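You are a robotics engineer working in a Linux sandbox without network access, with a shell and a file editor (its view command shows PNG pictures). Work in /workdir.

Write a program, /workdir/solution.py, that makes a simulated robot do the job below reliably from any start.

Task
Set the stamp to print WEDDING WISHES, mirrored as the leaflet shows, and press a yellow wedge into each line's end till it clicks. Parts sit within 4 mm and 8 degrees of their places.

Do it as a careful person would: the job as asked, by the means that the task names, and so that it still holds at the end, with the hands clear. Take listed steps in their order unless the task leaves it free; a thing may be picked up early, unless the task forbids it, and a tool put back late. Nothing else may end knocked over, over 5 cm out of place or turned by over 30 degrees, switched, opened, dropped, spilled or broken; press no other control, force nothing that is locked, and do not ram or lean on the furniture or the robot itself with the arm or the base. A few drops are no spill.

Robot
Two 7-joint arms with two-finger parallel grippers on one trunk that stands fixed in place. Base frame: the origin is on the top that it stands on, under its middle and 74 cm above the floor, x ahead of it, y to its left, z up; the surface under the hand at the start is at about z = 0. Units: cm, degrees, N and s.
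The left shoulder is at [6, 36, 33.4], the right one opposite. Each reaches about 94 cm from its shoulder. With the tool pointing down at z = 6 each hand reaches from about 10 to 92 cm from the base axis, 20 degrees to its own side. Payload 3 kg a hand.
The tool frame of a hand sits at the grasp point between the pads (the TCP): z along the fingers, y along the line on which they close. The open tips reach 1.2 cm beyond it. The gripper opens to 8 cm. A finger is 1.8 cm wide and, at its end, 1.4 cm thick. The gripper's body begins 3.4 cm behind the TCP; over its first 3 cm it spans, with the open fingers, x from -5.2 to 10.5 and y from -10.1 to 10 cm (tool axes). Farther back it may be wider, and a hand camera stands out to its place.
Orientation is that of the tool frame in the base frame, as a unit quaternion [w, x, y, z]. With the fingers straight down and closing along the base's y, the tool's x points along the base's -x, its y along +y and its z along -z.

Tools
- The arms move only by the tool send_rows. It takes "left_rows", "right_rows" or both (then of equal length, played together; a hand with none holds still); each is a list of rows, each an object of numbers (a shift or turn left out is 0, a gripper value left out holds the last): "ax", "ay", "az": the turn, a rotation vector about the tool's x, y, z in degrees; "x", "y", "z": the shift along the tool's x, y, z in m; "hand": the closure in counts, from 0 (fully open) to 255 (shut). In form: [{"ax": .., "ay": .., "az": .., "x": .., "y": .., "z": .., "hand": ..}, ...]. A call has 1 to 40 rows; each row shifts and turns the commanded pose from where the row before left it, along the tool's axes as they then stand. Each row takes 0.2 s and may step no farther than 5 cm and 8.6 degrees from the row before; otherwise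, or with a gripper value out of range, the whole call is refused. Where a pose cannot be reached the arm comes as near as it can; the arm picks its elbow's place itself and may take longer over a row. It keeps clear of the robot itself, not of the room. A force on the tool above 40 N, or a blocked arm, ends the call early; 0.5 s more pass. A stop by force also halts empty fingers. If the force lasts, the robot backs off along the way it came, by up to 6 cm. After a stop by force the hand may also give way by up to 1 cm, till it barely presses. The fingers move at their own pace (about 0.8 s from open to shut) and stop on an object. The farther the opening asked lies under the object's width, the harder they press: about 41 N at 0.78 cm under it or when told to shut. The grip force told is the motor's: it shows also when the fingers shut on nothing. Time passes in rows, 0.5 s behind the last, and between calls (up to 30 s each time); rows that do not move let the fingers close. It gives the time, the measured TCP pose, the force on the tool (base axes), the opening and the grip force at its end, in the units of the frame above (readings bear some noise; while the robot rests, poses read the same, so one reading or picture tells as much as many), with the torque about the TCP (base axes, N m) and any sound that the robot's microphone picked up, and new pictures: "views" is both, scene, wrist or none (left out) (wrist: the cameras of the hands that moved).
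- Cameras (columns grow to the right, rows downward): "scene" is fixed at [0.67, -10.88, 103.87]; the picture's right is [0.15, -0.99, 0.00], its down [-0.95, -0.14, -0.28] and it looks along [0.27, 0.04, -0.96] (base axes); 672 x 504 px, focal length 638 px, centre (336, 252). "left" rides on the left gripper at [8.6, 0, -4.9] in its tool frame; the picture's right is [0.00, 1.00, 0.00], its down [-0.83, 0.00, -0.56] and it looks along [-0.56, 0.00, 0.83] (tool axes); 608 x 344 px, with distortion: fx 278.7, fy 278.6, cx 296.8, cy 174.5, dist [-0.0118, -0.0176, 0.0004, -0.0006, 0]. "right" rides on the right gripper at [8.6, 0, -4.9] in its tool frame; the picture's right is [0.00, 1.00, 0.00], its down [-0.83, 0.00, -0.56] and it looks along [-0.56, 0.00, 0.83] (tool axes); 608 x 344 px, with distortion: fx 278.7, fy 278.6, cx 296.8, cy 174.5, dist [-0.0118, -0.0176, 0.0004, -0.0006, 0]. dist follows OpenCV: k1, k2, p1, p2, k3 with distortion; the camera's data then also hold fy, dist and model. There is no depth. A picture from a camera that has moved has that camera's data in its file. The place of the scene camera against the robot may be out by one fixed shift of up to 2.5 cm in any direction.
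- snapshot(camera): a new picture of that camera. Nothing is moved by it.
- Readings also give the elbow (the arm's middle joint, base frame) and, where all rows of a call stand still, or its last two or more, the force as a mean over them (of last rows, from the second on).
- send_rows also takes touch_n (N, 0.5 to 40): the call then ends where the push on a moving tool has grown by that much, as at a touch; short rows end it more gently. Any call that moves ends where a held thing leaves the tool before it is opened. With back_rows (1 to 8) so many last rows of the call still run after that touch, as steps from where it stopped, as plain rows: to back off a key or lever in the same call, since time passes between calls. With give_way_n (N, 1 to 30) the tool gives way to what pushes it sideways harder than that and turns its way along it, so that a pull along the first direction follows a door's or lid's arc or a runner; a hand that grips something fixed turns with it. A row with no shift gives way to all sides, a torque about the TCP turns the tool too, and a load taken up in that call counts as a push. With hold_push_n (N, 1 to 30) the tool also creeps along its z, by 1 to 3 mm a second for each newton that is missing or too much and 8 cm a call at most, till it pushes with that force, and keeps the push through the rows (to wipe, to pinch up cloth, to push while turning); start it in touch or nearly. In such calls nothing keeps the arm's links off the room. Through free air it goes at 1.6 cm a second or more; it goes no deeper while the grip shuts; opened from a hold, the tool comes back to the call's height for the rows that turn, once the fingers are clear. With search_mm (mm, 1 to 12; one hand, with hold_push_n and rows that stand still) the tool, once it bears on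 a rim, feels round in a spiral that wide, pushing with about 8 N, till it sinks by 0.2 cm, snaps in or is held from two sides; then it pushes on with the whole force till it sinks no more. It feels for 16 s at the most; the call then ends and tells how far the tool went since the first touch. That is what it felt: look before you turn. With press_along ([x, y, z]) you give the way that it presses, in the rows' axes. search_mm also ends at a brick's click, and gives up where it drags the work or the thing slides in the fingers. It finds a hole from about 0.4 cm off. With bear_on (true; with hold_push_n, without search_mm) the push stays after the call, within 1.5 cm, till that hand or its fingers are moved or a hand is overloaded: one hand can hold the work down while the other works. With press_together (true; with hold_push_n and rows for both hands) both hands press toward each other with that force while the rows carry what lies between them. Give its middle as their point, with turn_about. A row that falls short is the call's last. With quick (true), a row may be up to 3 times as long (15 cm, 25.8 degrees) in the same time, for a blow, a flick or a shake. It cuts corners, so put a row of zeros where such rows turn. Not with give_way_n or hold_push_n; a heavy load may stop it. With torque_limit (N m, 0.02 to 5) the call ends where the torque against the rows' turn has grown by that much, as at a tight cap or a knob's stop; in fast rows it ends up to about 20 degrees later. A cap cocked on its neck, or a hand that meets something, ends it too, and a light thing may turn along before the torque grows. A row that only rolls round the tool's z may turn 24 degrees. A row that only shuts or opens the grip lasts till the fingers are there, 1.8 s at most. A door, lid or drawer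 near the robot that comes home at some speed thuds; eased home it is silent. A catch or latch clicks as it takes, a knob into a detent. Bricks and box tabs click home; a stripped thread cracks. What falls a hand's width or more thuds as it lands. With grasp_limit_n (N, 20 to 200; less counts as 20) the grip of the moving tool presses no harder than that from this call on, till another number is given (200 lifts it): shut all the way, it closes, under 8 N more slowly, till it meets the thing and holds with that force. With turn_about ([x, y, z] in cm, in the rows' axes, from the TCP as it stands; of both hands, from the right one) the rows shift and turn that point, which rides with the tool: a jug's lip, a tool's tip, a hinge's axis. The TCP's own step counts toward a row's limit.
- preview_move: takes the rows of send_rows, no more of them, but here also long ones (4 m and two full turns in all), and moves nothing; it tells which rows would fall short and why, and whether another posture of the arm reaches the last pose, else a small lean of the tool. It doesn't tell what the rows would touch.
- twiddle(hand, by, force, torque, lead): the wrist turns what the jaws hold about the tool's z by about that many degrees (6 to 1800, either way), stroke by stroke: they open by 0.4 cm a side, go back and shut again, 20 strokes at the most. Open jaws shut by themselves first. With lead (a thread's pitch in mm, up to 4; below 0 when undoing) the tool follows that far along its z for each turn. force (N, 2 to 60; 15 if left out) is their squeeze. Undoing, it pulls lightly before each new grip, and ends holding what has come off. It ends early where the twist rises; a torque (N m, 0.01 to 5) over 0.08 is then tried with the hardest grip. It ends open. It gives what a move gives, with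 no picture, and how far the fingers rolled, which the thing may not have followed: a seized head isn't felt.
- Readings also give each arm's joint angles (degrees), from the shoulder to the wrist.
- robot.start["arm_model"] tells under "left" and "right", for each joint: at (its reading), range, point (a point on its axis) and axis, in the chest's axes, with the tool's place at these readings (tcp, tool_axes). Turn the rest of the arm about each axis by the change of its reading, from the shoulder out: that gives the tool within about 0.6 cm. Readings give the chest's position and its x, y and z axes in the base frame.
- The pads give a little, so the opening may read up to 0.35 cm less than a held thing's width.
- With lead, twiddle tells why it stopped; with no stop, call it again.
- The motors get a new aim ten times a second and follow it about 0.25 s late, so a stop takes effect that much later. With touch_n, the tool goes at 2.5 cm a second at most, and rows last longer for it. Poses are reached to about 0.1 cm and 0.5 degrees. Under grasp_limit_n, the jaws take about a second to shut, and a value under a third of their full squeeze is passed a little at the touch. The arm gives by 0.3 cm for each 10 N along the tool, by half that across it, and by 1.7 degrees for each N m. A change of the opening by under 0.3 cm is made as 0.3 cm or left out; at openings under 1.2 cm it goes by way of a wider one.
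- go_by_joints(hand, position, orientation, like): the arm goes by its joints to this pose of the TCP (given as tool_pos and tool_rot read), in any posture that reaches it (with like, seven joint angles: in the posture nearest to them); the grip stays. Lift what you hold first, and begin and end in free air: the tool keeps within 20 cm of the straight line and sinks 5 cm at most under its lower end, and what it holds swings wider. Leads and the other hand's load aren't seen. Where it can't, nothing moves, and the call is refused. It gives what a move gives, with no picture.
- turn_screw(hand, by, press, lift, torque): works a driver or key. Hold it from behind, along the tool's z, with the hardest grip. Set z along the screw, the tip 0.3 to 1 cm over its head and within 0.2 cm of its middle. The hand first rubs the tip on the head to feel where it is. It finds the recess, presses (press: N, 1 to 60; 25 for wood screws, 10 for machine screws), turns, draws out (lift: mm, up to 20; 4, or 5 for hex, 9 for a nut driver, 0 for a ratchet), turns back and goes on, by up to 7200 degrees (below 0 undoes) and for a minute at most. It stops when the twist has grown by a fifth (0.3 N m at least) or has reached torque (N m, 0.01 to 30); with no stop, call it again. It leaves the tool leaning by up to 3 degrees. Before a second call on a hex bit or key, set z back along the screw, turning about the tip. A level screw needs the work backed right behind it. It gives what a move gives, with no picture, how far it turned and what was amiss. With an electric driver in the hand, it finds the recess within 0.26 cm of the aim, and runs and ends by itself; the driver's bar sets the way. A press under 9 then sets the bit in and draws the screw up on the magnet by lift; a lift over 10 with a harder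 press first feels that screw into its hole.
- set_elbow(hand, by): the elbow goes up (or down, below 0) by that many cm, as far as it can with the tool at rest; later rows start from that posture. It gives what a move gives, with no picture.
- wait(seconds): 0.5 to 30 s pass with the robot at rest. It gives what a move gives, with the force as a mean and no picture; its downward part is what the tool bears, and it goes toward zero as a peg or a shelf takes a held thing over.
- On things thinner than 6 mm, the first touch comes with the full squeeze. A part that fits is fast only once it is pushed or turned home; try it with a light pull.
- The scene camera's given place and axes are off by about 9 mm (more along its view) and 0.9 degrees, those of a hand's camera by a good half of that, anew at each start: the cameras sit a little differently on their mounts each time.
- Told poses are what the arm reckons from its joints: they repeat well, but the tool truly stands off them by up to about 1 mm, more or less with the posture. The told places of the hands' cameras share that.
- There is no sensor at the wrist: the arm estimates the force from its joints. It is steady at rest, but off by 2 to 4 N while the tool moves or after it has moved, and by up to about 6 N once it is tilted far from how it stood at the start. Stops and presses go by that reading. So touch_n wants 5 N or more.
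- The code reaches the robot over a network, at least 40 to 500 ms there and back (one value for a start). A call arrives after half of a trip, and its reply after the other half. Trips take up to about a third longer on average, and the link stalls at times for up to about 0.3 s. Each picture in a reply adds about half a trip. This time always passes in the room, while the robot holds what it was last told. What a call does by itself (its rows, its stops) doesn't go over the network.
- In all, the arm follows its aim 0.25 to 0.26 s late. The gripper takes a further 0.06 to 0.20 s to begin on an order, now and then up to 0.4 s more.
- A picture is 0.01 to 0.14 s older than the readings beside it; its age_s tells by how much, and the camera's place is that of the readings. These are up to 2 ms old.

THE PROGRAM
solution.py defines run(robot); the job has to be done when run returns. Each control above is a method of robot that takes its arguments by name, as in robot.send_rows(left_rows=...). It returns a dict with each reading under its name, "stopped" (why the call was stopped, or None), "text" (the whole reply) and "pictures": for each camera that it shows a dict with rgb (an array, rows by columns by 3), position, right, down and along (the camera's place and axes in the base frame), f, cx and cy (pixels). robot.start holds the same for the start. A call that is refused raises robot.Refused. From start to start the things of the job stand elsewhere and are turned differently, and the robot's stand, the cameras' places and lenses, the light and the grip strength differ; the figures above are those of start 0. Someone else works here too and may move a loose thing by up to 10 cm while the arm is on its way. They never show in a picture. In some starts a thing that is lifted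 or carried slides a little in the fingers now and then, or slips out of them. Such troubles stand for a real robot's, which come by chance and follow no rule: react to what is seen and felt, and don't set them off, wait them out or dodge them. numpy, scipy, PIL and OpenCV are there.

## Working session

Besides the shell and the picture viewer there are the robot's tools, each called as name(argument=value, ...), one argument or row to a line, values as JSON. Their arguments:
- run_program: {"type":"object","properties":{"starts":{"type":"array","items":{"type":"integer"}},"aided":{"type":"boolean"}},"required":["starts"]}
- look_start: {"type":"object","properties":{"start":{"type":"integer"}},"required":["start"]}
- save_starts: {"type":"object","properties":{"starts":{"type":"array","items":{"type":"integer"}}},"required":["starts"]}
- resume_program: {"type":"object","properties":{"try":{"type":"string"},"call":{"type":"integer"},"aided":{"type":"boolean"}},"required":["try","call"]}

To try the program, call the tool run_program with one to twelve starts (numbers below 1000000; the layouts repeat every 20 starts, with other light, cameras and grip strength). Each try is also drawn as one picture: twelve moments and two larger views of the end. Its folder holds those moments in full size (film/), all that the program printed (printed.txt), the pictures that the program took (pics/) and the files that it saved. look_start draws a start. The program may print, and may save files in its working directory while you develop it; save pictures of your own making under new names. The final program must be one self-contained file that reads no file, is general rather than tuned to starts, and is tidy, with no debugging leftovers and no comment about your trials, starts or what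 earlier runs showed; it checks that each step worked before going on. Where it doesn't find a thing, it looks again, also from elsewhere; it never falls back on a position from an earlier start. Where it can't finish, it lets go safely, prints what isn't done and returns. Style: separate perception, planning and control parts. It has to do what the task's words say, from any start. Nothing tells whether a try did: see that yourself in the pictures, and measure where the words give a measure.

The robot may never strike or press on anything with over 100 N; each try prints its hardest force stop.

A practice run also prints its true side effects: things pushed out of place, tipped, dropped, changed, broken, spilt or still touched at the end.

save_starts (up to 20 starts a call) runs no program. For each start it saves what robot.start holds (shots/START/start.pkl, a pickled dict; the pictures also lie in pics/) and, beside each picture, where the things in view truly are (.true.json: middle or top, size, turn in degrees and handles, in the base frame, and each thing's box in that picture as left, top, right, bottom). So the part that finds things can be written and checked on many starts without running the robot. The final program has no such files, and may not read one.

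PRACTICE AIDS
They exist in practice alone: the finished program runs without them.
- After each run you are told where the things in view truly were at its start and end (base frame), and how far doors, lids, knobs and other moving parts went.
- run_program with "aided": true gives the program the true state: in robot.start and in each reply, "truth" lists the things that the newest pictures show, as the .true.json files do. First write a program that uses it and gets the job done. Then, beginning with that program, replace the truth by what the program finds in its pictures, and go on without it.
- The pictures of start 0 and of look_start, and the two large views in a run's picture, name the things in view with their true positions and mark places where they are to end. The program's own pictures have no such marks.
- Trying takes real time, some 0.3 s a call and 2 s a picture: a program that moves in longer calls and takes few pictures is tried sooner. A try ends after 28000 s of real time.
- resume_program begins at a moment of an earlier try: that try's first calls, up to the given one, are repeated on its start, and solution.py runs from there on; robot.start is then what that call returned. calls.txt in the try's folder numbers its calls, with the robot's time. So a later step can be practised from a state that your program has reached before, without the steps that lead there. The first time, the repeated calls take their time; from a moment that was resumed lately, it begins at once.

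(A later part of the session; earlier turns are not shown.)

```bash
cd /workdir; wc -l src/*.py; cat src/80_job.py
```

```text
   185 src/10_basics.py
   135 src/20_view.py
    47 src/25_fit.py
   156 src/30_holder.py
    17 src/35_font.py
   136 src/40_parts.py
    36 src/45_boxes.py
   133 src/50_scene.py
   109 src/55_find.py
   117 src/57_strays.py
   216 src/60_plan.py
   206 src/65_moves.py
   148 src/70_hand.py
   448 src/80_job.py
  2089 total
SURVEY_PLACES = ((41, 43), (27, 43), (27, 20), (40, 20))  # for the left hand; mirrored for the right
CALIBRATION_VIEWS = ((0, 0, 24), (70, 30, 19), (0, 34, 15), (-70, 30, 19), (-140, 25, 19))  # yaw, slant, distance
SEARCH_PLACES = ((38, 5), (22, 5), (22, 25), (38, 25), (42, 45), (24, 47))
EXAMINING_VIEWS = ((0, 0, 17), (-90, 42, 14), (0, 42, 14), (90, 42, 14), (180, 42, 14),  # the first five to be had
                   (-70, -28, 20), (70, -28, 20), (0, -28, 20), (-50, 25, 20), (50, 25, 20))
HOVER = 0.3  # a part is lined up with the groove this far above its rim
GROOVE_DEPTH = HOLDER_SIZE[2] - GROOVE_FLOOR
RETRY_OFFSETS = ((0, 0), (0, 0.07), (0, -0.07), (0.08, 0), (0.08, 0.14), (0.08, -0.14), (-0.12, 0),
                 (-0.12, 0.08), (-0.12, -0.08), (0.18, 0.04), (0.18, -0.04))  # along the line, and aside
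RELEASE_OPENING = 2.7
FIRM_PUSH, PRESS_LIMIT = 21, 28
MOVES_PER_SLOT = 20


class Unfinished(Exception):
    """The job can't go on."""


class Job:
    def __init__(self, robot):
        self.scene = Scene()
        left, right = Arm("left"), Arm("right")
        self.hands = {arm: Hand(robot, arm) for arm in (right, left)}
        self.spaces = {arm: Space(self.scene, arm, other, other.park) for arm, other in ((right, left), (left, right))}
        self.planner = Planner(self.scene, list(self.spaces.values()))
        self.hand = self.hands[left]  # the one that is at work; the other is parked

    # ---- Getting about ----

    @property
    def space(self):
        return self.spaces[self.hand.arm]

    def leave_start(self):
        """Draws both hands out from between the leaflet and the shelf, and parks one of them."""
        for hand in self.hands.values():
            x, y, z, yaw, pitch = hand.stance
            if x > 39:
                hand.travel([(back, y, min(z, 28), yaw, pitch) for back in (max(x - 4, 39), 39)])
        for self.hand, first in itertools.permutations(self.hands.values()):
            route = Space(self.scene, first.arm, self.hand.arm, self.hand.stance).route(first.stance, first.arm.park)
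            if route:
                return first.travel(route, opening=0)
        raise Unfinished("the arms are in each other's way")

    def go(self, stance, opening=None):
        route = self.space.route(self.hand.stance, stance)
        if route is None:
            raise Trouble(f"the {self.hand.name} hand has no free way")
        self.hand.travel(route, opening)

    def use(self, arm):
        """Puts this arm to work, after parking the other."""
        if arm is not self.hand.arm:
            self.go(self.hand.arm.park)
            self.hand = self.hands[arm]

    def look(self, target, yaw, slant, distance, leeway=60):
        """A list with a view of the target, taken about as asked; empty where none can be had."""
        stance = self.space.vantage(np.array(target, float), yaw, slant, distance, leeway)
        route = None if stance is None else self.space.route(self.hand.stance, stance)
        if route is None or not self.hand.can_travel(route):
            return []
        self.hand.travel(route, opening=0 if self.hand.held is None else None)
        return [self.hand.view()]

    # ---- Learning the scene ----

    def explore(self):
        """Finds the leaflet and the holder, calibrates both cameras on it, and finds the parts."""
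        views = []
        for slant, distance in ((0, 30), (15, 25), (30, 34)):
            for arm in (self.hand.arm, self.space.other):
                self.use(arm)
                views += [view for x, y in SURVEY_PLACES for view in self.look((x, y * arm.side, 0), 0, slant, distance)]
            leaflet = find_leaflet(views)
            self.scene.leaflet = leaflet or self.scene.leaflet
            self.scene.holder = find_holder(views, self.scene.leaflet)
            if leaflet and self.scene.holder is not None:
                break
        if self.scene.holder is None:
            raise Unfinished("the holder can't be found")
        for arm in (self.hand.arm, self.space.other):
            self.use(arm)
            self.calibrate()
        self.scene.map_table(views)
        self.scene.loose = merge_sightings([part for view in views for part in upright_parts(view, self.scene)])

    def calibrate(self):
        arm = self.hand.arm
        for turn in (0, 0, 25, -25, 50):
            top = transform(self.scene.holder, HOLDER_SIZE * UP)
            views = [view for yaw, slant, distance in CALIBRATION_VIEWS
                     for view in self.look(top, arm.azimuth(top) + yaw * arm.side + turn, slant, distance)]
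            holder = calibrate(views, self.scene.holder) if len(views) >= 4 else None
            if holder is not None:
                self.scene.holder, self.hand.aim = holder, shifted(self.hand.aim, -self.hand.lens.floor * UP)
                return
            self.find_holder_again(0.5)
        raise Unfinished(f"the {arm.name} camera can't be calibrated")

    def track_holder(self, view):
        """Measures the holder anew in a close view. Gives whether it is about where it was."""
        holder, share = fit_holder([view], self.scene.holder, self.scene.seated.values(), 0.03, 0.3, (8, 5, 3, 2.5))
        if share < 0.65 or gap(holder, self.scene.holder) > 0.7:
            return False
        self.scene.holder = flat_pose(holder[:3, 3] * [1, 1, 0], yaw_of(holder))
        return True

    def find_holder_again(self, slack=0.1):
        """Looks for the holder from above, round where it was."""
        views, place = [], self.scene.holder[:3, 3]
        for shift in ((3, 0, 0), (-6, 0, 0), (10, 0, 0), (0, 12, 0), (0, -12, 0)):
            views += self.look(place + shift, 0, 0, 28)
            holder = find_holder(views, self.scene.leaflet, self.scene.seated.values(), slack) if views else None
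            if holder is not None:
                self.scene.holder = holder
                return
        raise Unfinished("the holder can't be found")

    def inspect(self):
        """Looks down on the holder, and measures anew where it and the seated parts are.
        Gives the view, and the slots whose parts it doesn't show."""
        for slant in (0, 12, -12):
            top = transform(self.scene.holder, HOLDER_SIZE * UP)
            if top[1] * self.hand.arm.side < -12:
                self.use(self.space.other)
            for view in self.look(top, self.hand.arm.azimuth(top), slant, 26):
                if self.track_holder(view):
                    found = {slot: locate_seated(view, slot, self.scene.holder) for slot in self.scene.seated}
                    self.scene.seated.update({slot: part for slot, part in found.items() if part})
                    return view, [slot for slot, part in found.items() if not part]
            self.find_holder_again()
        raise Trouble("the holder doesn't show well")

    def notice(self, view):
        """Adds the upright letters that a view shows, where they aren't known yet. Wedges are left
        out, since it takes views from all round to tell which way up one of them stands."""
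        for part in upright_parts(view, self.scene):
            known = any(other.kind == part.kind and other.upright and gap(other.pose, part.pose) < 1
                        for other in self.scene.loose)
            if not known and part.kind != WEDGE:
                self.scene.add(part)

    def search(self):
        """Looks for the missing parts: round the hand first, then all over the table, twice."""
        arm, here = self.hand.arm, self.hand.stance[:3] * [1, 1, 0]
        near = [(arm, here + shift) for shift in ((2, 0, 0), (-7, 0, 0), (9, 0, 0))]
        everywhere = [(arm, np.array((x, y * arm.side, 0.0))) for arm in (arm, self.space.other) for x, y in SEARCH_PLACES]
        for places, slant, least in ((near, 0, 0.11), (everywhere, 0, 0.11), (near + everywhere, 22, 0.05)):
            views = []
            for arm, place in places:
                self.use(arm)
                for view in self.look(place, arm.azimuth(place), slant, 24):
                    self.notice(view)
                    views.append(view)
                if not self.scene.missing():
                    return
            view, hidden = self.inspect()
            if hidden:
                self.examine(view, transform(self.scene.holder, np.mean([slot.pose[:3, 3] for slot in hidden], 0) + 2 * UP),
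                             self.scene.missing()[0])
            for wedge in (False, True):
                self.examine_spots(views + [view], wedge, least, len(places))
            if not self.scene.missing():
                return
        raise Unfinished(f"can't find: {', '.join(self.scene.missing())}")

    def examine_spots(self, views, wedge, least, most):
        """Examines the likeliest spots that the views show, while blocks (or wedges) are missing."""
        def wanted():
            return [kind for kind in self.scene.missing() if (kind == WEDGE) == wedge]

        spots = [(contrast, view, spot) for view in (views if wanted() else [])
                 for contrast, spot in stray_spots(view, self.scene, wedge) if contrast > least]
        seen = []
        for _, view, spot in sorted(spots, key=lambda option: -option[0]):
            if wanted() and len(seen) < most and all(np.linalg.norm(spot - other) > 1.2 for other in seen):
                seen.append(spot)
                self.examine(view, view.toward(spot, self.scene.height_at(spot) + 1), wanted()[0])

    def examine(self, view, spot, kind):
        """Looks from all round at a spot that a view showed, and adds the part that lies there."""
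        if spot[1] * self.hand.arm.side < -12:
            self.use(self.space.other)
        closer = (close for yaw, slant, distance in EXAMINING_VIEWS
                  for close in self.look(spot, self.hand.arm.azimuth(spot) + yaw, slant, distance, 30))
        views = [view, *itertools.islice(closer, 5)]
        part = identify_stray(views, kind, spot, self.scene) if len(views) > 2 else None
        if part is not None:
            self.scene.loose.append(part)

    def bring_holder_in_reach(self):
        """Slides the empty holder a little, where it stands too near to something tall."""
        for _ in range(3):
            slide = None if self.planner.slots_in_reach(self.scene.holder, 0) else self.planner.holder_slide()
            if slide is None:
                return
            space, take, shift = slide
            self.use(space.arm)
            self.go(space.above(take), RELEASE_OPENING)
            hand = self.hand
            hand.steer(tool_poses(take + [0, 0, 1.5, 0, 0]))
            if hand.sink(take[2]) < 0.3:
                hand.grip()
                before = hand.tool
                with suppress(Trouble):
                    hand.glide(shifted(hand.aim, shift), 0.6)
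                self.scene.holder = shifted(self.scene.holder, (hand.tool - before)[:3, 3] * [1, 1, 0])
                hand.release(RELEASE_OPENING)
            hand.rise(space.above(take)[2])
            self.inspect()

    # ---- Moving one part ----

    def choose(self, slot, failed, daring):
        """The best move for this slot that has a free way. Each failure at a move's stance is a
        doubt, and so is the robot's own warning; more doubts than daring put a move last."""
        options = []
        for move in itertools.islice(self.planner.moves(slot), 12):
            hand, space = self.hands[move.space.arm], move.space
            over_take, over_put = space.above(move.take), space.above(move.put)
            there, on = space.route(hand.stance, over_take), space.route(over_take, over_put)
            if there and on:
                self.use(hand.arm)
                doubts = sum(effort(move.take, take) < 0.5 for take in failed)
                doubts += not hand.can_travel([*there, move.take, over_take, *on, move.put])
                options.append((doubts, move))
                if doubts <= daring:
                    break
        if not options:
            raise Unfinished(f"neither hand can bring the {slot.kind} to its place")
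        return min(options, key=lambda option: option[0])[1]

    def take(self, move):
        """Looks at the part from close by, grips it as planned and lifts it."""
        hand, space, part = self.hand, self.space, move.part
        grip, opening = inverse(tool_poses(move.take)) @ part.pose, space.opening_for(move.take, part)
        least = min(space.spare(move.take, part, [part]), 0) - 0.15
        self.go(space.above(move.take), opening)
        view = hand.view()
        found = locate_loose(view, part, self.scene)
        if found is None:
            self.scene.loose.remove(part)
        else:
            part.pose = found.pose
        self.notice(view)
        if part not in self.scene.loose:
            raise Trouble(f"the {part.kind} isn't where it was")
        take = hand.arm.stance_of(part.pose @ inverse(grip))
        if space.spare(take, part, [part]) < least or space.reach(take)[0] < -0.4:
            raise Trouble(f"the {part.kind} can't be taken as planned")
        hand.steer(tool_poses([*take[:2], take[2] + 2.6, *take[3:]]))
        self.scene.loose.remove(part)  # should the grip fail, the part is looked for anew
        if hand.sink(take[2]) > 0.35:
            raise Trouble(f"the fingers met something over the {part.kind}")
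        hand.grip()
        if abs(hand.opening + 0.1 - width_of(move.held)) > (0.25 if part.upright else 0.55):
            hand.release(opening)
            raise Trouble(f"the fingers didn't close on the {part.kind}")
        off = (inverse(hand.tool) @ part.pose - grip)[:3, 3] * [1, 0, 1]
        hand.held = move.held.carried_by(pose(off))
        hand.rise(space.above(take)[2])

    def set_down(self, put):
        """Lowers the held part onto the table at this stance, and lets it go. A part that
        topples from there counts as missing, till it has been seen again."""
        hand, over = self.hand, self.space.above(put)
        self.go(over)
        hand.steer(tool_poses([*put[:2], put[2] + 1.5, *put[3:]]))
        hand.sink(put[2] - 0.05)
        part = hand.held.carried_by(hand.tool)
        if tilt_of(part.pose) < 6:
            self.scene.add(Part(part.kind, settled(part.pose, part.size, self.scene.level_at(put[:3]))))
        hand.release(max(width_of(hand.held), hand.opening) + FINGER_PLAY)
        hand.rise(over[2])

    def tool_for(self, slot, back=0.0, aside=0.0):
        """The tool's pose with the held part in its slot, or so far back along the line and aside."""
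        return self.scene.holder @ slot.pose @ pose((-back, aside, 0)) @ inverse(self.hand.held.pose)

    def seat(self, slot):
        """Puts the held part into its slot, lets it go and checks that it sits there."""
        hand, lead = self.hand, self.planner.lead(slot)
        self.come_over(slot, lead)
        self.insert(slot, lead)
        if slot.kind == WEDGE:
            self.press(self.tool_for(slot)[2, 3], len(self.scene.wedges()) + 1)
        else:
            target = self.tool_for(slot, -self.planner.overrun(slot))
            hand.steer(shifted(target, UP * max(hand.tool[2, 3] + hand.push / 20 - target[2, 3], 0.15)), 0.25)
        hand.release(RELEASE_OPENING)
        hand.rise(self.space.above(hand.stance)[2])
        view = hand.view()
        self.scene.seated[slot] = slot
        self.track_holder(view)
        del self.scene.seated[slot]
        seated = locate_seated(view, slot, self.scene.holder)
        if seated is None:
            raise Trouble(f"the {slot.kind} isn't in its place")
        self.scene.seated[slot] = seated
        if slot.kind == WEDGE:
            self.press_with_tips(slot)
            if not self.lock():
                del self.scene.seated[slot]
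                raise Trouble("the wedge doesn't click")

    def come_over(self, slot, lead):
        """Brings the held part over the groove, and measures there the holder and the part."""
        for _ in range(3):
            put = self.hand.arm.stance_of(self.tool_for(slot, lead))
            if self.space.reach(put)[0] < -SQUEEZE - 0.3:
                raise Trouble(f"the place of the {slot.kind} is out of this hand's reach")
            self.go(self.space.above(put))
            view = self.hand.view()
            if self.track_holder(view):
                held = locate_held(view, self.hand.held)
                if held is None:
                    raise Trouble(f"the {slot.kind} has shifted in the fingers")
                self.hand.held = held
                return
            self.find_holder_again()
        raise Trouble("the holder doesn't show well")

    def insert(self, slot, lead):
        """Lowers the held part into the groove, trying a little aside where it meets the rim.
        A block goes in behind its place; a wedge moves up to its place first."""
        hand, wedge = self.hand, slot.kind == WEDGE
        target, hover = self.tool_for(slot, lead), GROOVE_DEPTH + HOVER
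        hand.steer(shifted(target, (BLOCK_SIZE[2] + 0.8) * UP))
        if hand.sink(target[2, 3] + hover) > 0.25:
            raise Trouble(f"the {slot.kind} met something over the groove")
        for forward, aside in RETRY_OFFSETS:
            for dither in (0, 0, 0.04, -0.04, 0.07):
                target = self.tool_for(slot, (0 if wedge else lead) - forward + dither, aside)
                hand.steer(shifted(target, hover * UP), 0.3)
                off = inverse(target) @ hand.tool
                if abs(off[1, 3]) < 0.035 and abs(yaw_of(off)) < 0.7 and abs(off[0, 3]) < (0.08 if wedge else 0.15):
                    break
            if hand.sink(target[2, 3] + 0.15) < 0.4:
                return
            hand.rise(target[2, 3] + hover)
        raise Trouble(f"the {slot.kind} doesn't go into the groove")

    @property
    def locked(self):
        """How many wedges have clicked home."""
        return sum(hand.clicks for hand in self.hands.values())

    def press(self, height, wanted):
        """Pushes down in small steps from this height on, till so many wedges have clicked and the
        push is firm. Then it eases off to a light push, lest the fingers lift what they let go."""
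        hand = self.hand
        for depth in np.arange(0.2, 2.1, 0.2):
            enough = FIRM_PUSH if self.locked >= wanted else PRESS_LIMIT
            hand.glide(shifted(hand.aim, UP * (height - depth - hand.aim[2, 3])), 0.2)
            if hand.push > enough:
                break
        hand.rise(hand.tool[2, 3] - 0.2)

    def press_with_tips(self, slot):
        """Presses the shut fingers' tips on a wedge that stands in its slot."""
        top = self.scene.holder @ slot.pose @ pose((-0.55, 0, WEDGE_SIZE[2] / 2 + 1.2))
        options = [(space, space.arm.unwound([*top[:3, 3], yaw_of(top) + flip, 0]))
                   for space in self.spaces.values() for flip in (0, 180)]
        space, stance = min(options, key=lambda option: (-min(option[0].reach([option[1]])[0], 0),
                                                         effort(self.hand.stance, option[1])))
        self.use(space.arm)
        self.go(space.above(stance), opening=0)
        self.hand.steer(tool_poses(stance + [0, 0, 1.5, 0, 0]))
        if self.hand.sink(stance[2]) < 0.6:
            self.press(self.hand.tool[2, 3], len(self.scene.wedges()))
        self.hand.rise(space.above(stance)[2])

    def lock(self):
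        """Presses on the seated wedges while one of them hasn't clicked, or has popped up again.
        Gives whether all of them are locked."""
        wedges = self.scene.wedges()
        for slot in wedges[::-1] * 2:
            if self.locked < len(wedges):
                self.press_with_tips(slot)
        return self.locked >= len(wedges)

    # ---- The whole job ----

    def free_hand(self):
        """Raises the hand off the work, and sets down what it still holds."""
        hand, space = self.hand, self.space
        hand.rise(space.above(np.zeros(5))[2] + 1)
        if hand.held is not None:
            put = self.planner.resting_stance(space, hand.held, flat_pitch(hand.held), hand.stance)
            if put is None:
                raise Unfinished(f"there is no place to set the {hand.held.kind} down")
            self.set_down(put)

    def fill(self, slot):
        """Moves parts till the right one sits in this slot."""
        failed = []
        for count in range(MOVES_PER_SLOT):
            move = None
            try:
                self.free_hand()
                if slot in self.scene.seated:
                    return
                if self.scene.missing():
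                    self.search()
                move = self.choose(slot, failed, count // 5)
                self.use(move.space.arm)
                self.take(move)
                if move.seats:
                    return self.seat(slot)
                self.set_down(move.put)
            except Trouble as trouble:
                print(f"Trying again: {trouble}")
                failed += [move.take] if move else []
        raise Unfinished(f"the {slot.kind} couldn't be seated")

    def withdraw(self):
        """Leaves both hands empty and parked."""
        for _ in range(3):
            try:
                self.free_hand()
                return self.go(self.hand.arm.park)
            except (Trouble, Unfinished) as trouble:
                print(f"While withdrawing: {trouble}")

    def run(self):
        hidden = []
        try:
            self.leave_start()
            self.explore()
            self.bring_holder_in_reach()
            for slot in SLOTS:
                self.fill(slot)
            _, hidden = self.inspect()
            self.lock()
        except (Trouble, Unfinished) as reason:
            print(f"Stopping: {reason}")
        self.withdraw()
        undone = [slot.kind for slot in SLOTS if slot not in self.scene.seated or slot in hidden]
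        if undone or self.locked < len(LINES):
            print(f"Not done. Not seen in place: {', '.join(undone) or 'nothing'}. Lines locked: {self.locked}.")
        else:
            print("The stamp is set and locked.")


def run(robot):
    Job(robot).run()
```

```bash
cd /workdir; cat src/60_plan.py src/65_moves.py
```

```text
# =====================================================================================
# Planning
# =====================================================================================
# A stance is a tool pose whose closing line is level, as (x, y, z, yaw, pitch). At pitch 0 the
# fingers point down; above 0 the wrist leans toward the yaw, and the camera rises.

CAMERA_PLACE = np.array([8.6, 0, -4.9])
CAMERA_TILT = 34.0
APPROACH = 4.5  # the hand comes straight down onto a thing from at least this far above
SQUEEZE = 0.7  # so much of the margin round tall things is given up for a slot that needs it
FINGER_PLAY, TIGHT_PLAY = 0.8, 0.5  # it opens this much wider than a part; less so on the holder
SHELF_EDGE, SHELF_HEIGHT, BACK_WALL, SIDE_WALLS = 45.0, 59.0, 68.0, 75.0
HAND_BOXES = (((-2.2, -10.1, -6), (2.2, 10.1, -3.4)), ((-3.3, -10.3, -11), (3.3, 10.3, -6)),
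              ((-5.3, -2.7, -8.5), (-3, 2.7, -3.9)), ((6.3, -2.5, -9), (12, 2.5, -4.9)))


def tool_poses(stances):
    stances = np.asarray(stances, float)
    yaw, pitch = np.radians(stances[..., 3:4]), np.radians(stances[..., 4:5])
    out = np.concatenate([np.cos(yaw), np.sin(yaw), 0 * yaw], -1)
    columns = (np.sin(pitch) * UP - np.cos(pitch) * out, np.cross(UP, out),
               -np.cos(pitch) * UP - np.sin(pitch) * out, stances[..., :3])
    tools = np.tile(np.eye(4), (*stances.shape[:-1], 1, 1))
    tools[..., :3, :] = np.stack(columns, -1)
    return tools


def effort(start, goal):
    """The length of the way between stances, with three degrees counting as a cm."""
    change = np.subtract(goal, start)
    return np.linalg.norm(change[..., :3], axis=-1) + np.linalg.norm(change[..., 3:], axis=-1) / 3


def stances_between(start, goal, step=3.0, turn=7.5):
    change = np.subtract(goal, start)
    count = max(1, np.linalg.norm(change[:3]) / step, np.linalg.norm(change[3:]) / turn)
    return np.linspace(start, goal, int(np.ceil(count)) + 1)[1:]


WRIST_POINTS = [5 * heading(angle) - z * UP for angle in range(0, 360, 45) for z in np.linspace(13, 29.5, 5)]
HAND_POINTS = np.vstack([lattice(*box, 2.2) for box in HAND_BOXES] + WRIST_POINTS)
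FINGER_POINTS = np.vstack([lattice((-0.9, 0, -0.9), (0.9, 1.5, 1.2), 0.55),
                           lattice((-1.1, 0, -3.4), (1.1, 2.8, -0.9), 1.4)])


def finger_points(opening):
    finger = FINGER_POINTS + [0, opening / 2, 0]
    return np.vstack([finger, finger * [1, -1, 1]])


class Arm:
    """One arm as the planner knows it: what it reaches, and where its links are."""
    UPPER_ARM, FOREARM, FOREARM_BEND, WRIST_OFFSET, HAND_LENGTH = 32.66, 39.28, 12.1, 8.8, 20.7

    def __init__(self, name):
        self.name, self.side = name, 1 if name == "left" else -1
        self.shoulder = np.array([6.0, 36.0 * self.side, 33.4])
        self.park = np.array([30.0, 56.0 * self.side, 38.0, 40.0 * self.side, 0.0])

    def azimuth(self, points):
        return np.degrees(np.arctan2(points[..., 1] - self.shoulder[1], points[..., 0] - self.shoulder[0]))

    def unwound(self, stances):
        """The stances with their yaws counted as the last joint's range has it."""
        stances = np.array(stances, float)
        middle = self.azimuth(stances) - 45 * self.side
        stances[..., 3] = middle + wrap(stances[..., 3] - middle)
        return stances

    def stance_of(self, tool):
        angles = np.arctan2([-tool[0, 1], tool[2, 0]], [tool[1, 1], -tool[2, 2]])
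        return self.unwound([*tool[:3, 3], *np.degrees(angles)])

    def posture(self, stances):
        """The places of elbow, wrist and flange with the elbow up, and how far (about in cm)
        the arm stays from its limits."""
        def dot(a, b):
            return np.sum(a * b, -1, keepdims=True)

        x, y, z, position = np.moveaxis(tool_poses(stances)[..., :3, :], -1, 0)
        flange = position - self.HAND_LENGTH * z
        forearm = outward = unit((flange - self.shoulder) * [1, 1, 0])
        for _ in range(4):
            offset = unit(forearm - dot(forearm, z) * z)
            offset *= np.where(dot(offset, outward) < 0, -1, 1)
            wrist = flange - self.WRIST_OFFSET * offset
            span = np.linalg.norm(wrist - self.shoulder, axis=-1, keepdims=True)
            line = (wrist - self.shoulder) / span
            above = unit(UP - dot(UP, line) * line)
            along = (self.UPPER_ARM ** 2 - self.FOREARM ** 2 + span ** 2) / (2 * span)
            rise = np.sqrt(np.maximum(self.UPPER_ARM ** 2 - along ** 2, 0))
            dip = np.arctan2(rise, span - along) + np.radians(self.FOREARM_BEND)
            forearm = np.cos(dip) * line - np.sin(dip) * above
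        bend = np.degrees(np.arctan2(dot(forearm, offset), dot(forearm, z)))[..., 0]
        rough = stances[..., 3] - self.azimuth(flange)
        twist = np.degrees(np.arctan2(-dot(offset, y), -dot(offset, x)))[..., 0]
        twist = self.side * (rough + wrap(twist - rough))
        ease = np.min([span[..., 0] - 22.5, 69 - span[..., 0], (bend - 9) / 3,
                       (139 - np.abs(twist + 45)) / 5, 10 * dot(offset, outward)[..., 0] - 3], 0)
        return self.shoulder + along * line + rise * above, wrist, flange, ease

    def column_distance(self, points):
        radius = np.interp(points[..., 2], (5, 14), (8.0, 6.3))
        return rod_distance(points, self.shoulder * [1, 1, 0], self.shoulder) - radius

    def rods(self, stance):
        """The arm at this stance as rods (start, end, radius), with some room round it."""
        elbow, wrist, flange, _ = self.posture(stance)
        tool, across = tool_poses(stance), 7 * heading(self.azimuth(flange) + 90)
        return ((self.shoulder - across, self.shoulder + across, 7.5), (self.shoulder, elbow, 8.0),
                (elbow, wrist, 9.5), (wrist, flange, 9.5), (flange, tool[:3, 3], 6.5),
                (*transform(tool, [(0, -7, -7), (0, 7, -7)]), 6.5),
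                (*transform(tool, [(0, 0, -7), (9, 0, -7)]), 5.5))


class Space:
    """Where an arm may go in the scene, while the other arm rests at a stance."""

    def __init__(self, scene, arm, other, other_stance):
        self.scene, self.arm, self.other = scene, arm, other
        self.rods = other.rods(other_stance)

    def room(self, points):
        """Distances from the leaflet, the walls, the shelf, the camera's mast and the other arm."""
        x, y, z = np.moveaxis(points, -1, 0)
        mast = np.hypot(x - 6, y) - np.where(z < 10, 6.5, 3.5)
        return np.min([self.scene.leaflet.distance(points) - 0.5, BACK_WALL - x, SIDE_WALLS - np.abs(y), mast,
                       np.maximum(SHELF_EDGE - x, SHELF_HEIGHT - z), self.other.column_distance(points)]
                      + [rod_distance(points, start, end) - radius for start, end, radius in self.rods], 0)

    def freedom(self, stances):
        """For each stance, by how much it keeps off the arm's limits and all that is tall."""
        stances = np.atleast_2d(stances)
        elbow, wrist, _, margins = self.arm.posture(stances)
        near = margins > -3
        hand = self.placed(stances[near], np.vstack([HAND_POINTS, finger_points(3.0)[::12]]))
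        forearm = np.moveaxis(np.linspace(elbow[near], wrist[near], 6), 0, 1)
        margins[near] = np.min([margins[near], (self.room(forearm) - 7.5).min(1),
                                np.minimum(self.room(hand), self.arm.column_distance(hand)).min(1) - 1.0], 0)
        return margins

    def clearance(self, stances, opening, ignore=()):
        """For each stance, by how much the hand keeps off all that lies on the table."""
        stances, fingers = np.atleast_2d(stances), finger_points(opening)
        points = self.placed(stances, np.vstack([fingers, HAND_POINTS]))
        low = points[..., 2] < 8
        spare = points[low][:, 2] - self.scene.height_at(points[low])
        for part in self.scene.parts():
            if part not in ignore and np.linalg.norm(stances[:, :3] - part.pose[:3, 3], axis=1).min() < 15:
                spare = np.minimum(spare, box_distance(points[low], part.pose, part.size))
        margins = np.full(low.shape, 5.0)
        margins[low] = spare
        return (margins - np.where(np.arange(low.shape[1]) < len(fingers), 0.25, 0.7)).min(1)

    def opening_for(self, stance, part):
        """How wide the fingers open to take the part at this stance."""
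        span = np.abs(tool_poses(stance)[:3, 1] @ part.pose[:3, :3]) @ part.size
        return span + (TIGHT_PLAY if self.scene.on_holder(part) else FINGER_PLAY)

    def spare(self, stance, part, ignore):
        """The clearance of the hand as it comes to take the part at this stance."""
        return self.clearance(stance, self.opening_for(stance, part), ignore)[0] + 0.17 * self.scene.on_holder(part)

    @staticmethod
    def placed(stances, points):
        tools = tool_poses(stances)
        return points @ tools[:, :3, :3].transpose(0, 2, 1) + tools[:, None, :3, 3]

    def above(self, stances):
        """The stances from which the hand comes down onto these."""
        tops = [part.pose[2, 3] + 1.5 for part in self.scene.loose]
        raised = np.array(stances, float)
        raised[..., 2] = np.maximum(raised[..., 2] + APPROACH, max(tops + [CLOTH_HEIGHT]) + 3.6)
        return raised

    def reach(self, stances):
        """The freedom of stances that are come down onto."""
        return np.minimum(self.freedom(stances), self.freedom(self.above(stances)))

    def route(self, start, goal):
        """The corners of a free way from start to goal, the goal included, or None."""
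        least = min(0.1, self.freedom(start)[0], max(self.freedom(goal)[0], -SQUEEZE)) - 0.1

        def free(a, b):
            return self.freedom(stances_between(a, b, 3.0, 12.0)).min() >= least

        if free(start, goal):
            return [goal]
        height = max(min(start[2], goal[2]), self.above(np.zeros(5))[2])
        turns = [(yaw, pitch) for yaw in np.linspace(start[3], goal[3], 3) for pitch in {0.0, start[4], goal[4]}]
        hubs = np.array([(*place, *turn) for place in lattice((22, -48, height), (43, 48, height + 7), 7)
                         for turn in turns])
        hubs = hubs[np.argsort(effort(start, hubs) + effort(hubs, goal))][:600]
        firsts, lasts = [], []
        for hub in hubs[self.freedom(hubs) > 0.5][:120]:
            there, on = free(start, hub), free(hub, goal)
            if there and on:
                return [hub, goal]
            firsts, lasts = firsts + [hub] * int(there), lasts + [hub] * int(on)
        pairs = itertools.product(firsts[::4], lasts[::4])
        return next(([first, last, goal] for first, last in pairs if free(first, last)), None)

    def vantage(self, target, yaw, slant, distance, leeway=60):
        """A free stance from which the camera looks at the target about as asked: with this yaw
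        (give or take the leeway), so many degrees off the vertical, from this distance. Or None."""
        changes = np.array(list(itertools.product(range(-leeway, leeway + 1, 15), (0, 10, 20, -10), (0, 3, -3))))
        changes = changes[np.argsort(np.abs(changes) @ [1, 2.5, 6], kind="stable")]
        yaws, slants, distances = (changes + [yaw, slant, distance]).T
        stances = np.c_[np.zeros((len(yaws), 3)), yaws, CAMERA_TILT - slants]
        along = pose(turn=(0, -CAMERA_TILT, 0))[:3, 2]
        stances[:, :3] = target - np.einsum("nij,nj->ni", tool_poses(stances)[:, :3, :3],
                                            CAMERA_PLACE + distances[:, None] * along)
        stances = self.arm.unwound(stances[stances[:, 2] >= self.above(np.zeros(5))[2]])
        return next(iter(stances[self.freedom(stances) > 0]), None)


# ---- Which part to take next, how, and where to put it ----

PITCHES = (0, 15, -15, 30, -25, 38, 45, 50)
TIPPING = {45: -25, -25: 45}  # a part that is taken and let go at these pitches drops onto its next face
BLOCK_GRIP, WEDGE_GRIP = (-0.25, 0, 1.37), (-0.4, 0, 1.45)  # the TCP in the frame of a part to be seated


@dataclass
class Move:
    """Taking a part at one stance, and letting it go at another: in its slot, or on the table."""
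    space: Space
    part: Part
    held: Part  # the part in the tool frame
    take: np.ndarray
    put: np.ndarray
    seats: bool = False


def held_at(stance, part):
    """The part in the tool frame, once the fingers have shut on it at this stance."""
    return Part(part.kind, squared(inverse(tool_poses(stance)) @ part.pose, np.array([0, 1, 0])))


def width_of(held):
    """The width between the fingers of a part that is given in the tool frame."""
    return float(held.size[np.argmax(np.abs(held.pose[1, :3]))])


def landing(held, pitch):
    """How a part that is given in the tool frame is turned when the hand has this pitch."""
    return tool_poses([0, 0, 0, 0, pitch]) @ held.pose


def flat_pitch(held):
    """The hand's pitch at which the held part has a face turned straight down."""
    return min(range(min(PITCHES), max(PITCHES) + 1), key=lambda pitch: tilt_of(landing(held, pitch)))


def tip_drop(pitch):
    """How far the fingers' lowest corner lies under the TCP."""
    return 1.2 * np.cos(np.radians(pitch)) + 0.9 * abs(np.sin(np.radians(pitch)))


class Planner:
    def __init__(self, scene, spaces):
        self.scene, self.spaces = scene, spaces

    def moves(self, slot):
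        """The moves that bring a part to this slot or nearer to it, the best first."""
        for part in filter(self.scene.on_holder, self.scene.loose):
            yield from self.shifts(part)
        parts = sorted((part for part in self.scene.loose if part.kind == slot.kind),
                       key=lambda part: round(lean_of(part.pose) / 90))
        rated = [option for part in parts if part.upright for option in self.seatings(part, slot, [part])]
        yield from (move for _, move in sorted(rated, key=lambda option: -option[0]))
        for part in parts:
            yield from self.shifts(part, tip=True)
            yield from self.shifts(part, lambda then: self.leads_on(then, slot, [part]))
        for part in parts:
            yield from self.shifts(part, lambda then: gap(then.pose, self.scene.holder)
                                   < gap(part.pose, self.scene.holder) - 5)
        for least, part in itertools.product((0.0, -TRAY_RIM), parts):  # at last, fingers feel down beside a rim
            yield from self.clearings(part, [part], least)
        for part in parts:
            yield from self.shifts(part, least=-TRAY_RIM)

    def lead(self, slot):
        """How far behind its place a part is to come down, well clear of the one before it."""
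        if slot.kind == WEDGE:
            return 0.7
        lags = [known.pose[0, 3] - part.pose[0, 3] for known, part in self.scene.seated.items()
                if gap(known.pose, slot.pose) < 2]
        return 0.7 + max(lags + [0]) / 2

    @staticmethod
    def overrun(slot):
        """How far beyond its place a block is slid: the last of a line pushes the line together."""
        return 0.3 if SLOTS[SLOTS.index(slot) + 1].pose[1, 3] != slot.pose[1, 3] else 0.0

    def slot_stances(self, slot, holder):
        """The ways for a hand to stand at a slot, as (reach, space, grip, stance)."""
        options = []
        for space, flip in itertools.product(self.spaces, (0, 180)):
            grip = tool_poses([*(WEDGE_GRIP if slot.kind == WEDGE else BLOCK_GRIP), flip, 0])
            put = space.arm.stance_of(holder @ slot.pose @ grip)
            options.append((space.reach([put])[0], space, grip, put))
        return options

    def seatings(self, part, slot, ignore):
        """The moves that take an upright part straight to its slot, as (rating, move)."""
        options, stances = [], self.slot_stances(slot, self.scene.holder)
        least = np.clip(max(reach for reach, *_ in stances) - 0.3, -SQUEEZE, 0)
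        turns = (0, 180) if part.kind in REVERSIBLE else (0,)
        for (reach, space, grip, put), turn in itertools.product(stances, turns):
            take = space.arm.stance_of(flat_pose(part.pose[:3, 3], yaw_of(part.pose) + turn) @ grip)
            ease = space.reach([take])[0]
            if reach > least and ease > 0 and space.spare(take, part, ignore) > 0:
                move = Move(space, part, Part(part.kind, inverse(grip)), take, put, seats=True)
                options.append((min(reach, ease, 3) - effort(take, put) / 100, move))
        return options

    def slots_in_reach(self, holder, least):
        """Whether each slot can be reached so freely, with the holder at this pose."""
        return all(any(reach > least for reach, *_ in self.slot_stances(slot, holder)) for slot in SLOTS)

    def holder_slide(self):
        """The shortest slide of the empty holder that brings all slots well in reach, with the
        fingers on the ridge between its grooves, as (space, stance, shift). Or None."""
        scene = self.scene
        underside = lattice(-HOLDER_SIZE / 2, HOLDER_SIZE / 2, 1) * [1, 1, 0]
        stances = [(*transform(scene.holder, (x, 0, GROOVE_FLOOR + 0.2 + tip_drop(pitch))),
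                    yaw_of(scene.holder) + flip, pitch)
                   for pitch in (0, 15, -15, 30, -25) for x in (0, -2.5, 2.5, -4.5, 4.5) for flip in (0, 180)]
        takes = [(space, space.arm.unwound(stance)) for stance in stances for space in self.spaces]
        takes = [(space, take) for space, take in takes if space.reach([take])[0] > 0]
        for shift in sorted(lattice((-9, -9, 0), (9, 9, 0), 1), key=np.linalg.norm):
            holder = shifted(scene.holder, shift)
            clear = scene.look_up(scene.heights, transform(holder, underside)).max() < 0.1 and all(
                box_distance(part.pose[:3, 3], holder, HOLDER_SIZE * [1, 1, 99]) > 3 for part in scene.loose)
            if clear and self.slots_in_reach(holder, 0.8):
                for space, take in takes:
                    if space.reach([take + [*shift, 0, 0]])[0] > 0:
                        return space, take, shift
        return None

    def leads_on(self, part, slot, ignore):
        """Whether a part that lay at this pose could be seated or tipped from there."""
        if part.upright:
            return any(move.space.reach(move.take)[0] > 0.7 for _, move in self.seatings(part, slot, ignore))
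        return bool(self.tipping_takes(part, ignore))

    def takes(self, part, pitches, ignore, back=0.0, least=0.0):
        """The ways to take the part across either of its level axes, as (space, stance), the best
        first. The TCP lies by back toward the wrist's side, and the least clearance is as given."""
        level, top = np.sort(corners(part.pose, part.size)[:, 2])[[0, -1]]
        axis = part.pose[:3, np.argmin(np.abs(part.pose[2, :3]))]
        yaws, options = np.degrees(np.arctan2(axis[1], axis[0])) + np.arange(0, 360, 90), []
        stances = [(*(part.pose[:3, 3] + back * np.sign(pitch) * heading(yaw))[:2], tips + tip_drop(pitch), yaw, pitch)
                   for tips in np.linspace(level + 0.55, top - 0.68, 3) for pitch in pitches for yaw in yaws]
        for space in self.spaces:
            for take, ease in zip(space.arm.unwound(stances), space.reach(space.arm.unwound(stances))):
                spare = space.spare(take, part, ignore) if ease > 0 else -np.inf
                askew = np.degrees(np.arccos(min(np.abs(tool_poses(take)[:3, 1] @ part.pose[:3, :3]).max(), 1)))
                if spare > least:
                    cost = askew / 3 + abs(take[4]) / 10 + 3 * take[2] - min(ease, 3) - 10 * min(spare, 0)
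                    options.append((cost, space, take))
        return [option[1:] for option in sorted(options, key=lambda option: option[0])]

    def tipping_takes(self, part, ignore):
        """The ways to take a lying part from which it can be turned a quarter nearer to upright."""
        lying = lean_of(part.pose) > 60 and tilt_of(part.pose) < 8
        takes = self.takes(part, TIPPING, ignore, back=0.55) if lying else []
        return [(space, take) for space, take in takes
                if lean_of(landing(held_at(take, part), TIPPING[take[4]])) < lean_of(part.pose) - 55]

    def shifts(self, part, wanted=lambda then: True, tip=False, least=0.0):
        """The moves that set a part down on a plain spot, so that it then lies as wanted.
        Those that leave it nearest to upright come first."""
        takes = self.tipping_takes(part, [part]) if tip else self.takes(part, PITCHES, [part], least=least)
        options = [(space, take, held_at(take, part)) for space, take in takes[:8]]
        options = [(space, take, held, TIPPING[take[4]] if tip else flat_pitch(held)) for space, take, held in options]
        for space, take, held, pitch in sorted(options, key=lambda option: round(lean_of(landing(*option[2:])) / 90)):
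            put = self.resting_stance(space, held, pitch, take, wanted, [part])
            if put is not None:
                yield Move(space, part, held, take, put)

    def clearings(self, part, waiting, least=0.0):
        """The moves that take other parts out of the way of the hand that is to take this one."""
        loose, options = self.scene.loose, []
        for space, take in self.takes(part, PITCHES, loose, least=least):
            alone = min(space.spare(take, part, loose), 0)
            options.append([other for other in loose if other is not part
                            and space.spare(take, part, [p for p in loose if p is not other]) < alone])
        for other in dict.fromkeys(itertools.chain(*sorted(options, key=len))):
            if other not in waiting:
                yield from self.shifts(other, lambda then: gap(then.pose, part.pose) > 13)
                yield from self.clearings(other, waiting + [other]) if len(waiting) < 3 else ()

    def resting_stance(self, space, held, pitch, near, wanted=lambda then: True, ignore=()):
        """A stance at this pitch that sets the held part on a plain spot, as wanted. Or None."""
        drop = corners(landing(held, pitch), held.size)[:, 2].min()
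        stances = space.arm.unwound([(*spot[:2], spot[2] - drop, yaw, pitch)
                                     for spot in self.plain_spots(ignore) for yaw in range(0, 360, 30)])
        stances = stances[space.arm.posture(stances)[3] > 1.0]
        costs = effort(near, stances) / 3 + np.linalg.norm(stances[:, :2] - (33, 0), axis=1)
        stances = stances[np.argsort(costs)]
        for first in range(0, min(len(stances), 300), 30):
            batch = stances[first:first + 30]
            for put in batch[space.reach(batch) > 0.5]:
                then = Part(held.kind, settled(tool_poses(put) @ held.pose, held.size, put[2] + drop))
                if space.clearance(put, width_of(held) + FINGER_PLAY, ignore)[0] > 0 and wanted(then):
                    return put
        return None

    def plain_spots(self, ignore):
        """Level places with no rim, cloth, holder or part near them; only a little off the ignored parts."""
        spots = lattice((16, -48, 0), (46, 48, 0), 3)
        spots[:, 2] = self.scene.level_at(spots)
        around = spots[:, None] + lattice((-3, -3, 0), (3, 3, 0), 1)
        plain = np.abs(self.scene.height_at(around) - spots[:, 2:]).max(1) < 0.1
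        plain &= self.scene.from_holder(spots) > 4
        for part in self.scene.loose:
            plain &= np.linalg.norm(spots[:, :2] - part.pose[:2, 3], axis=1) > (2 if part in ignore else 6)
        return spots[plain]
```

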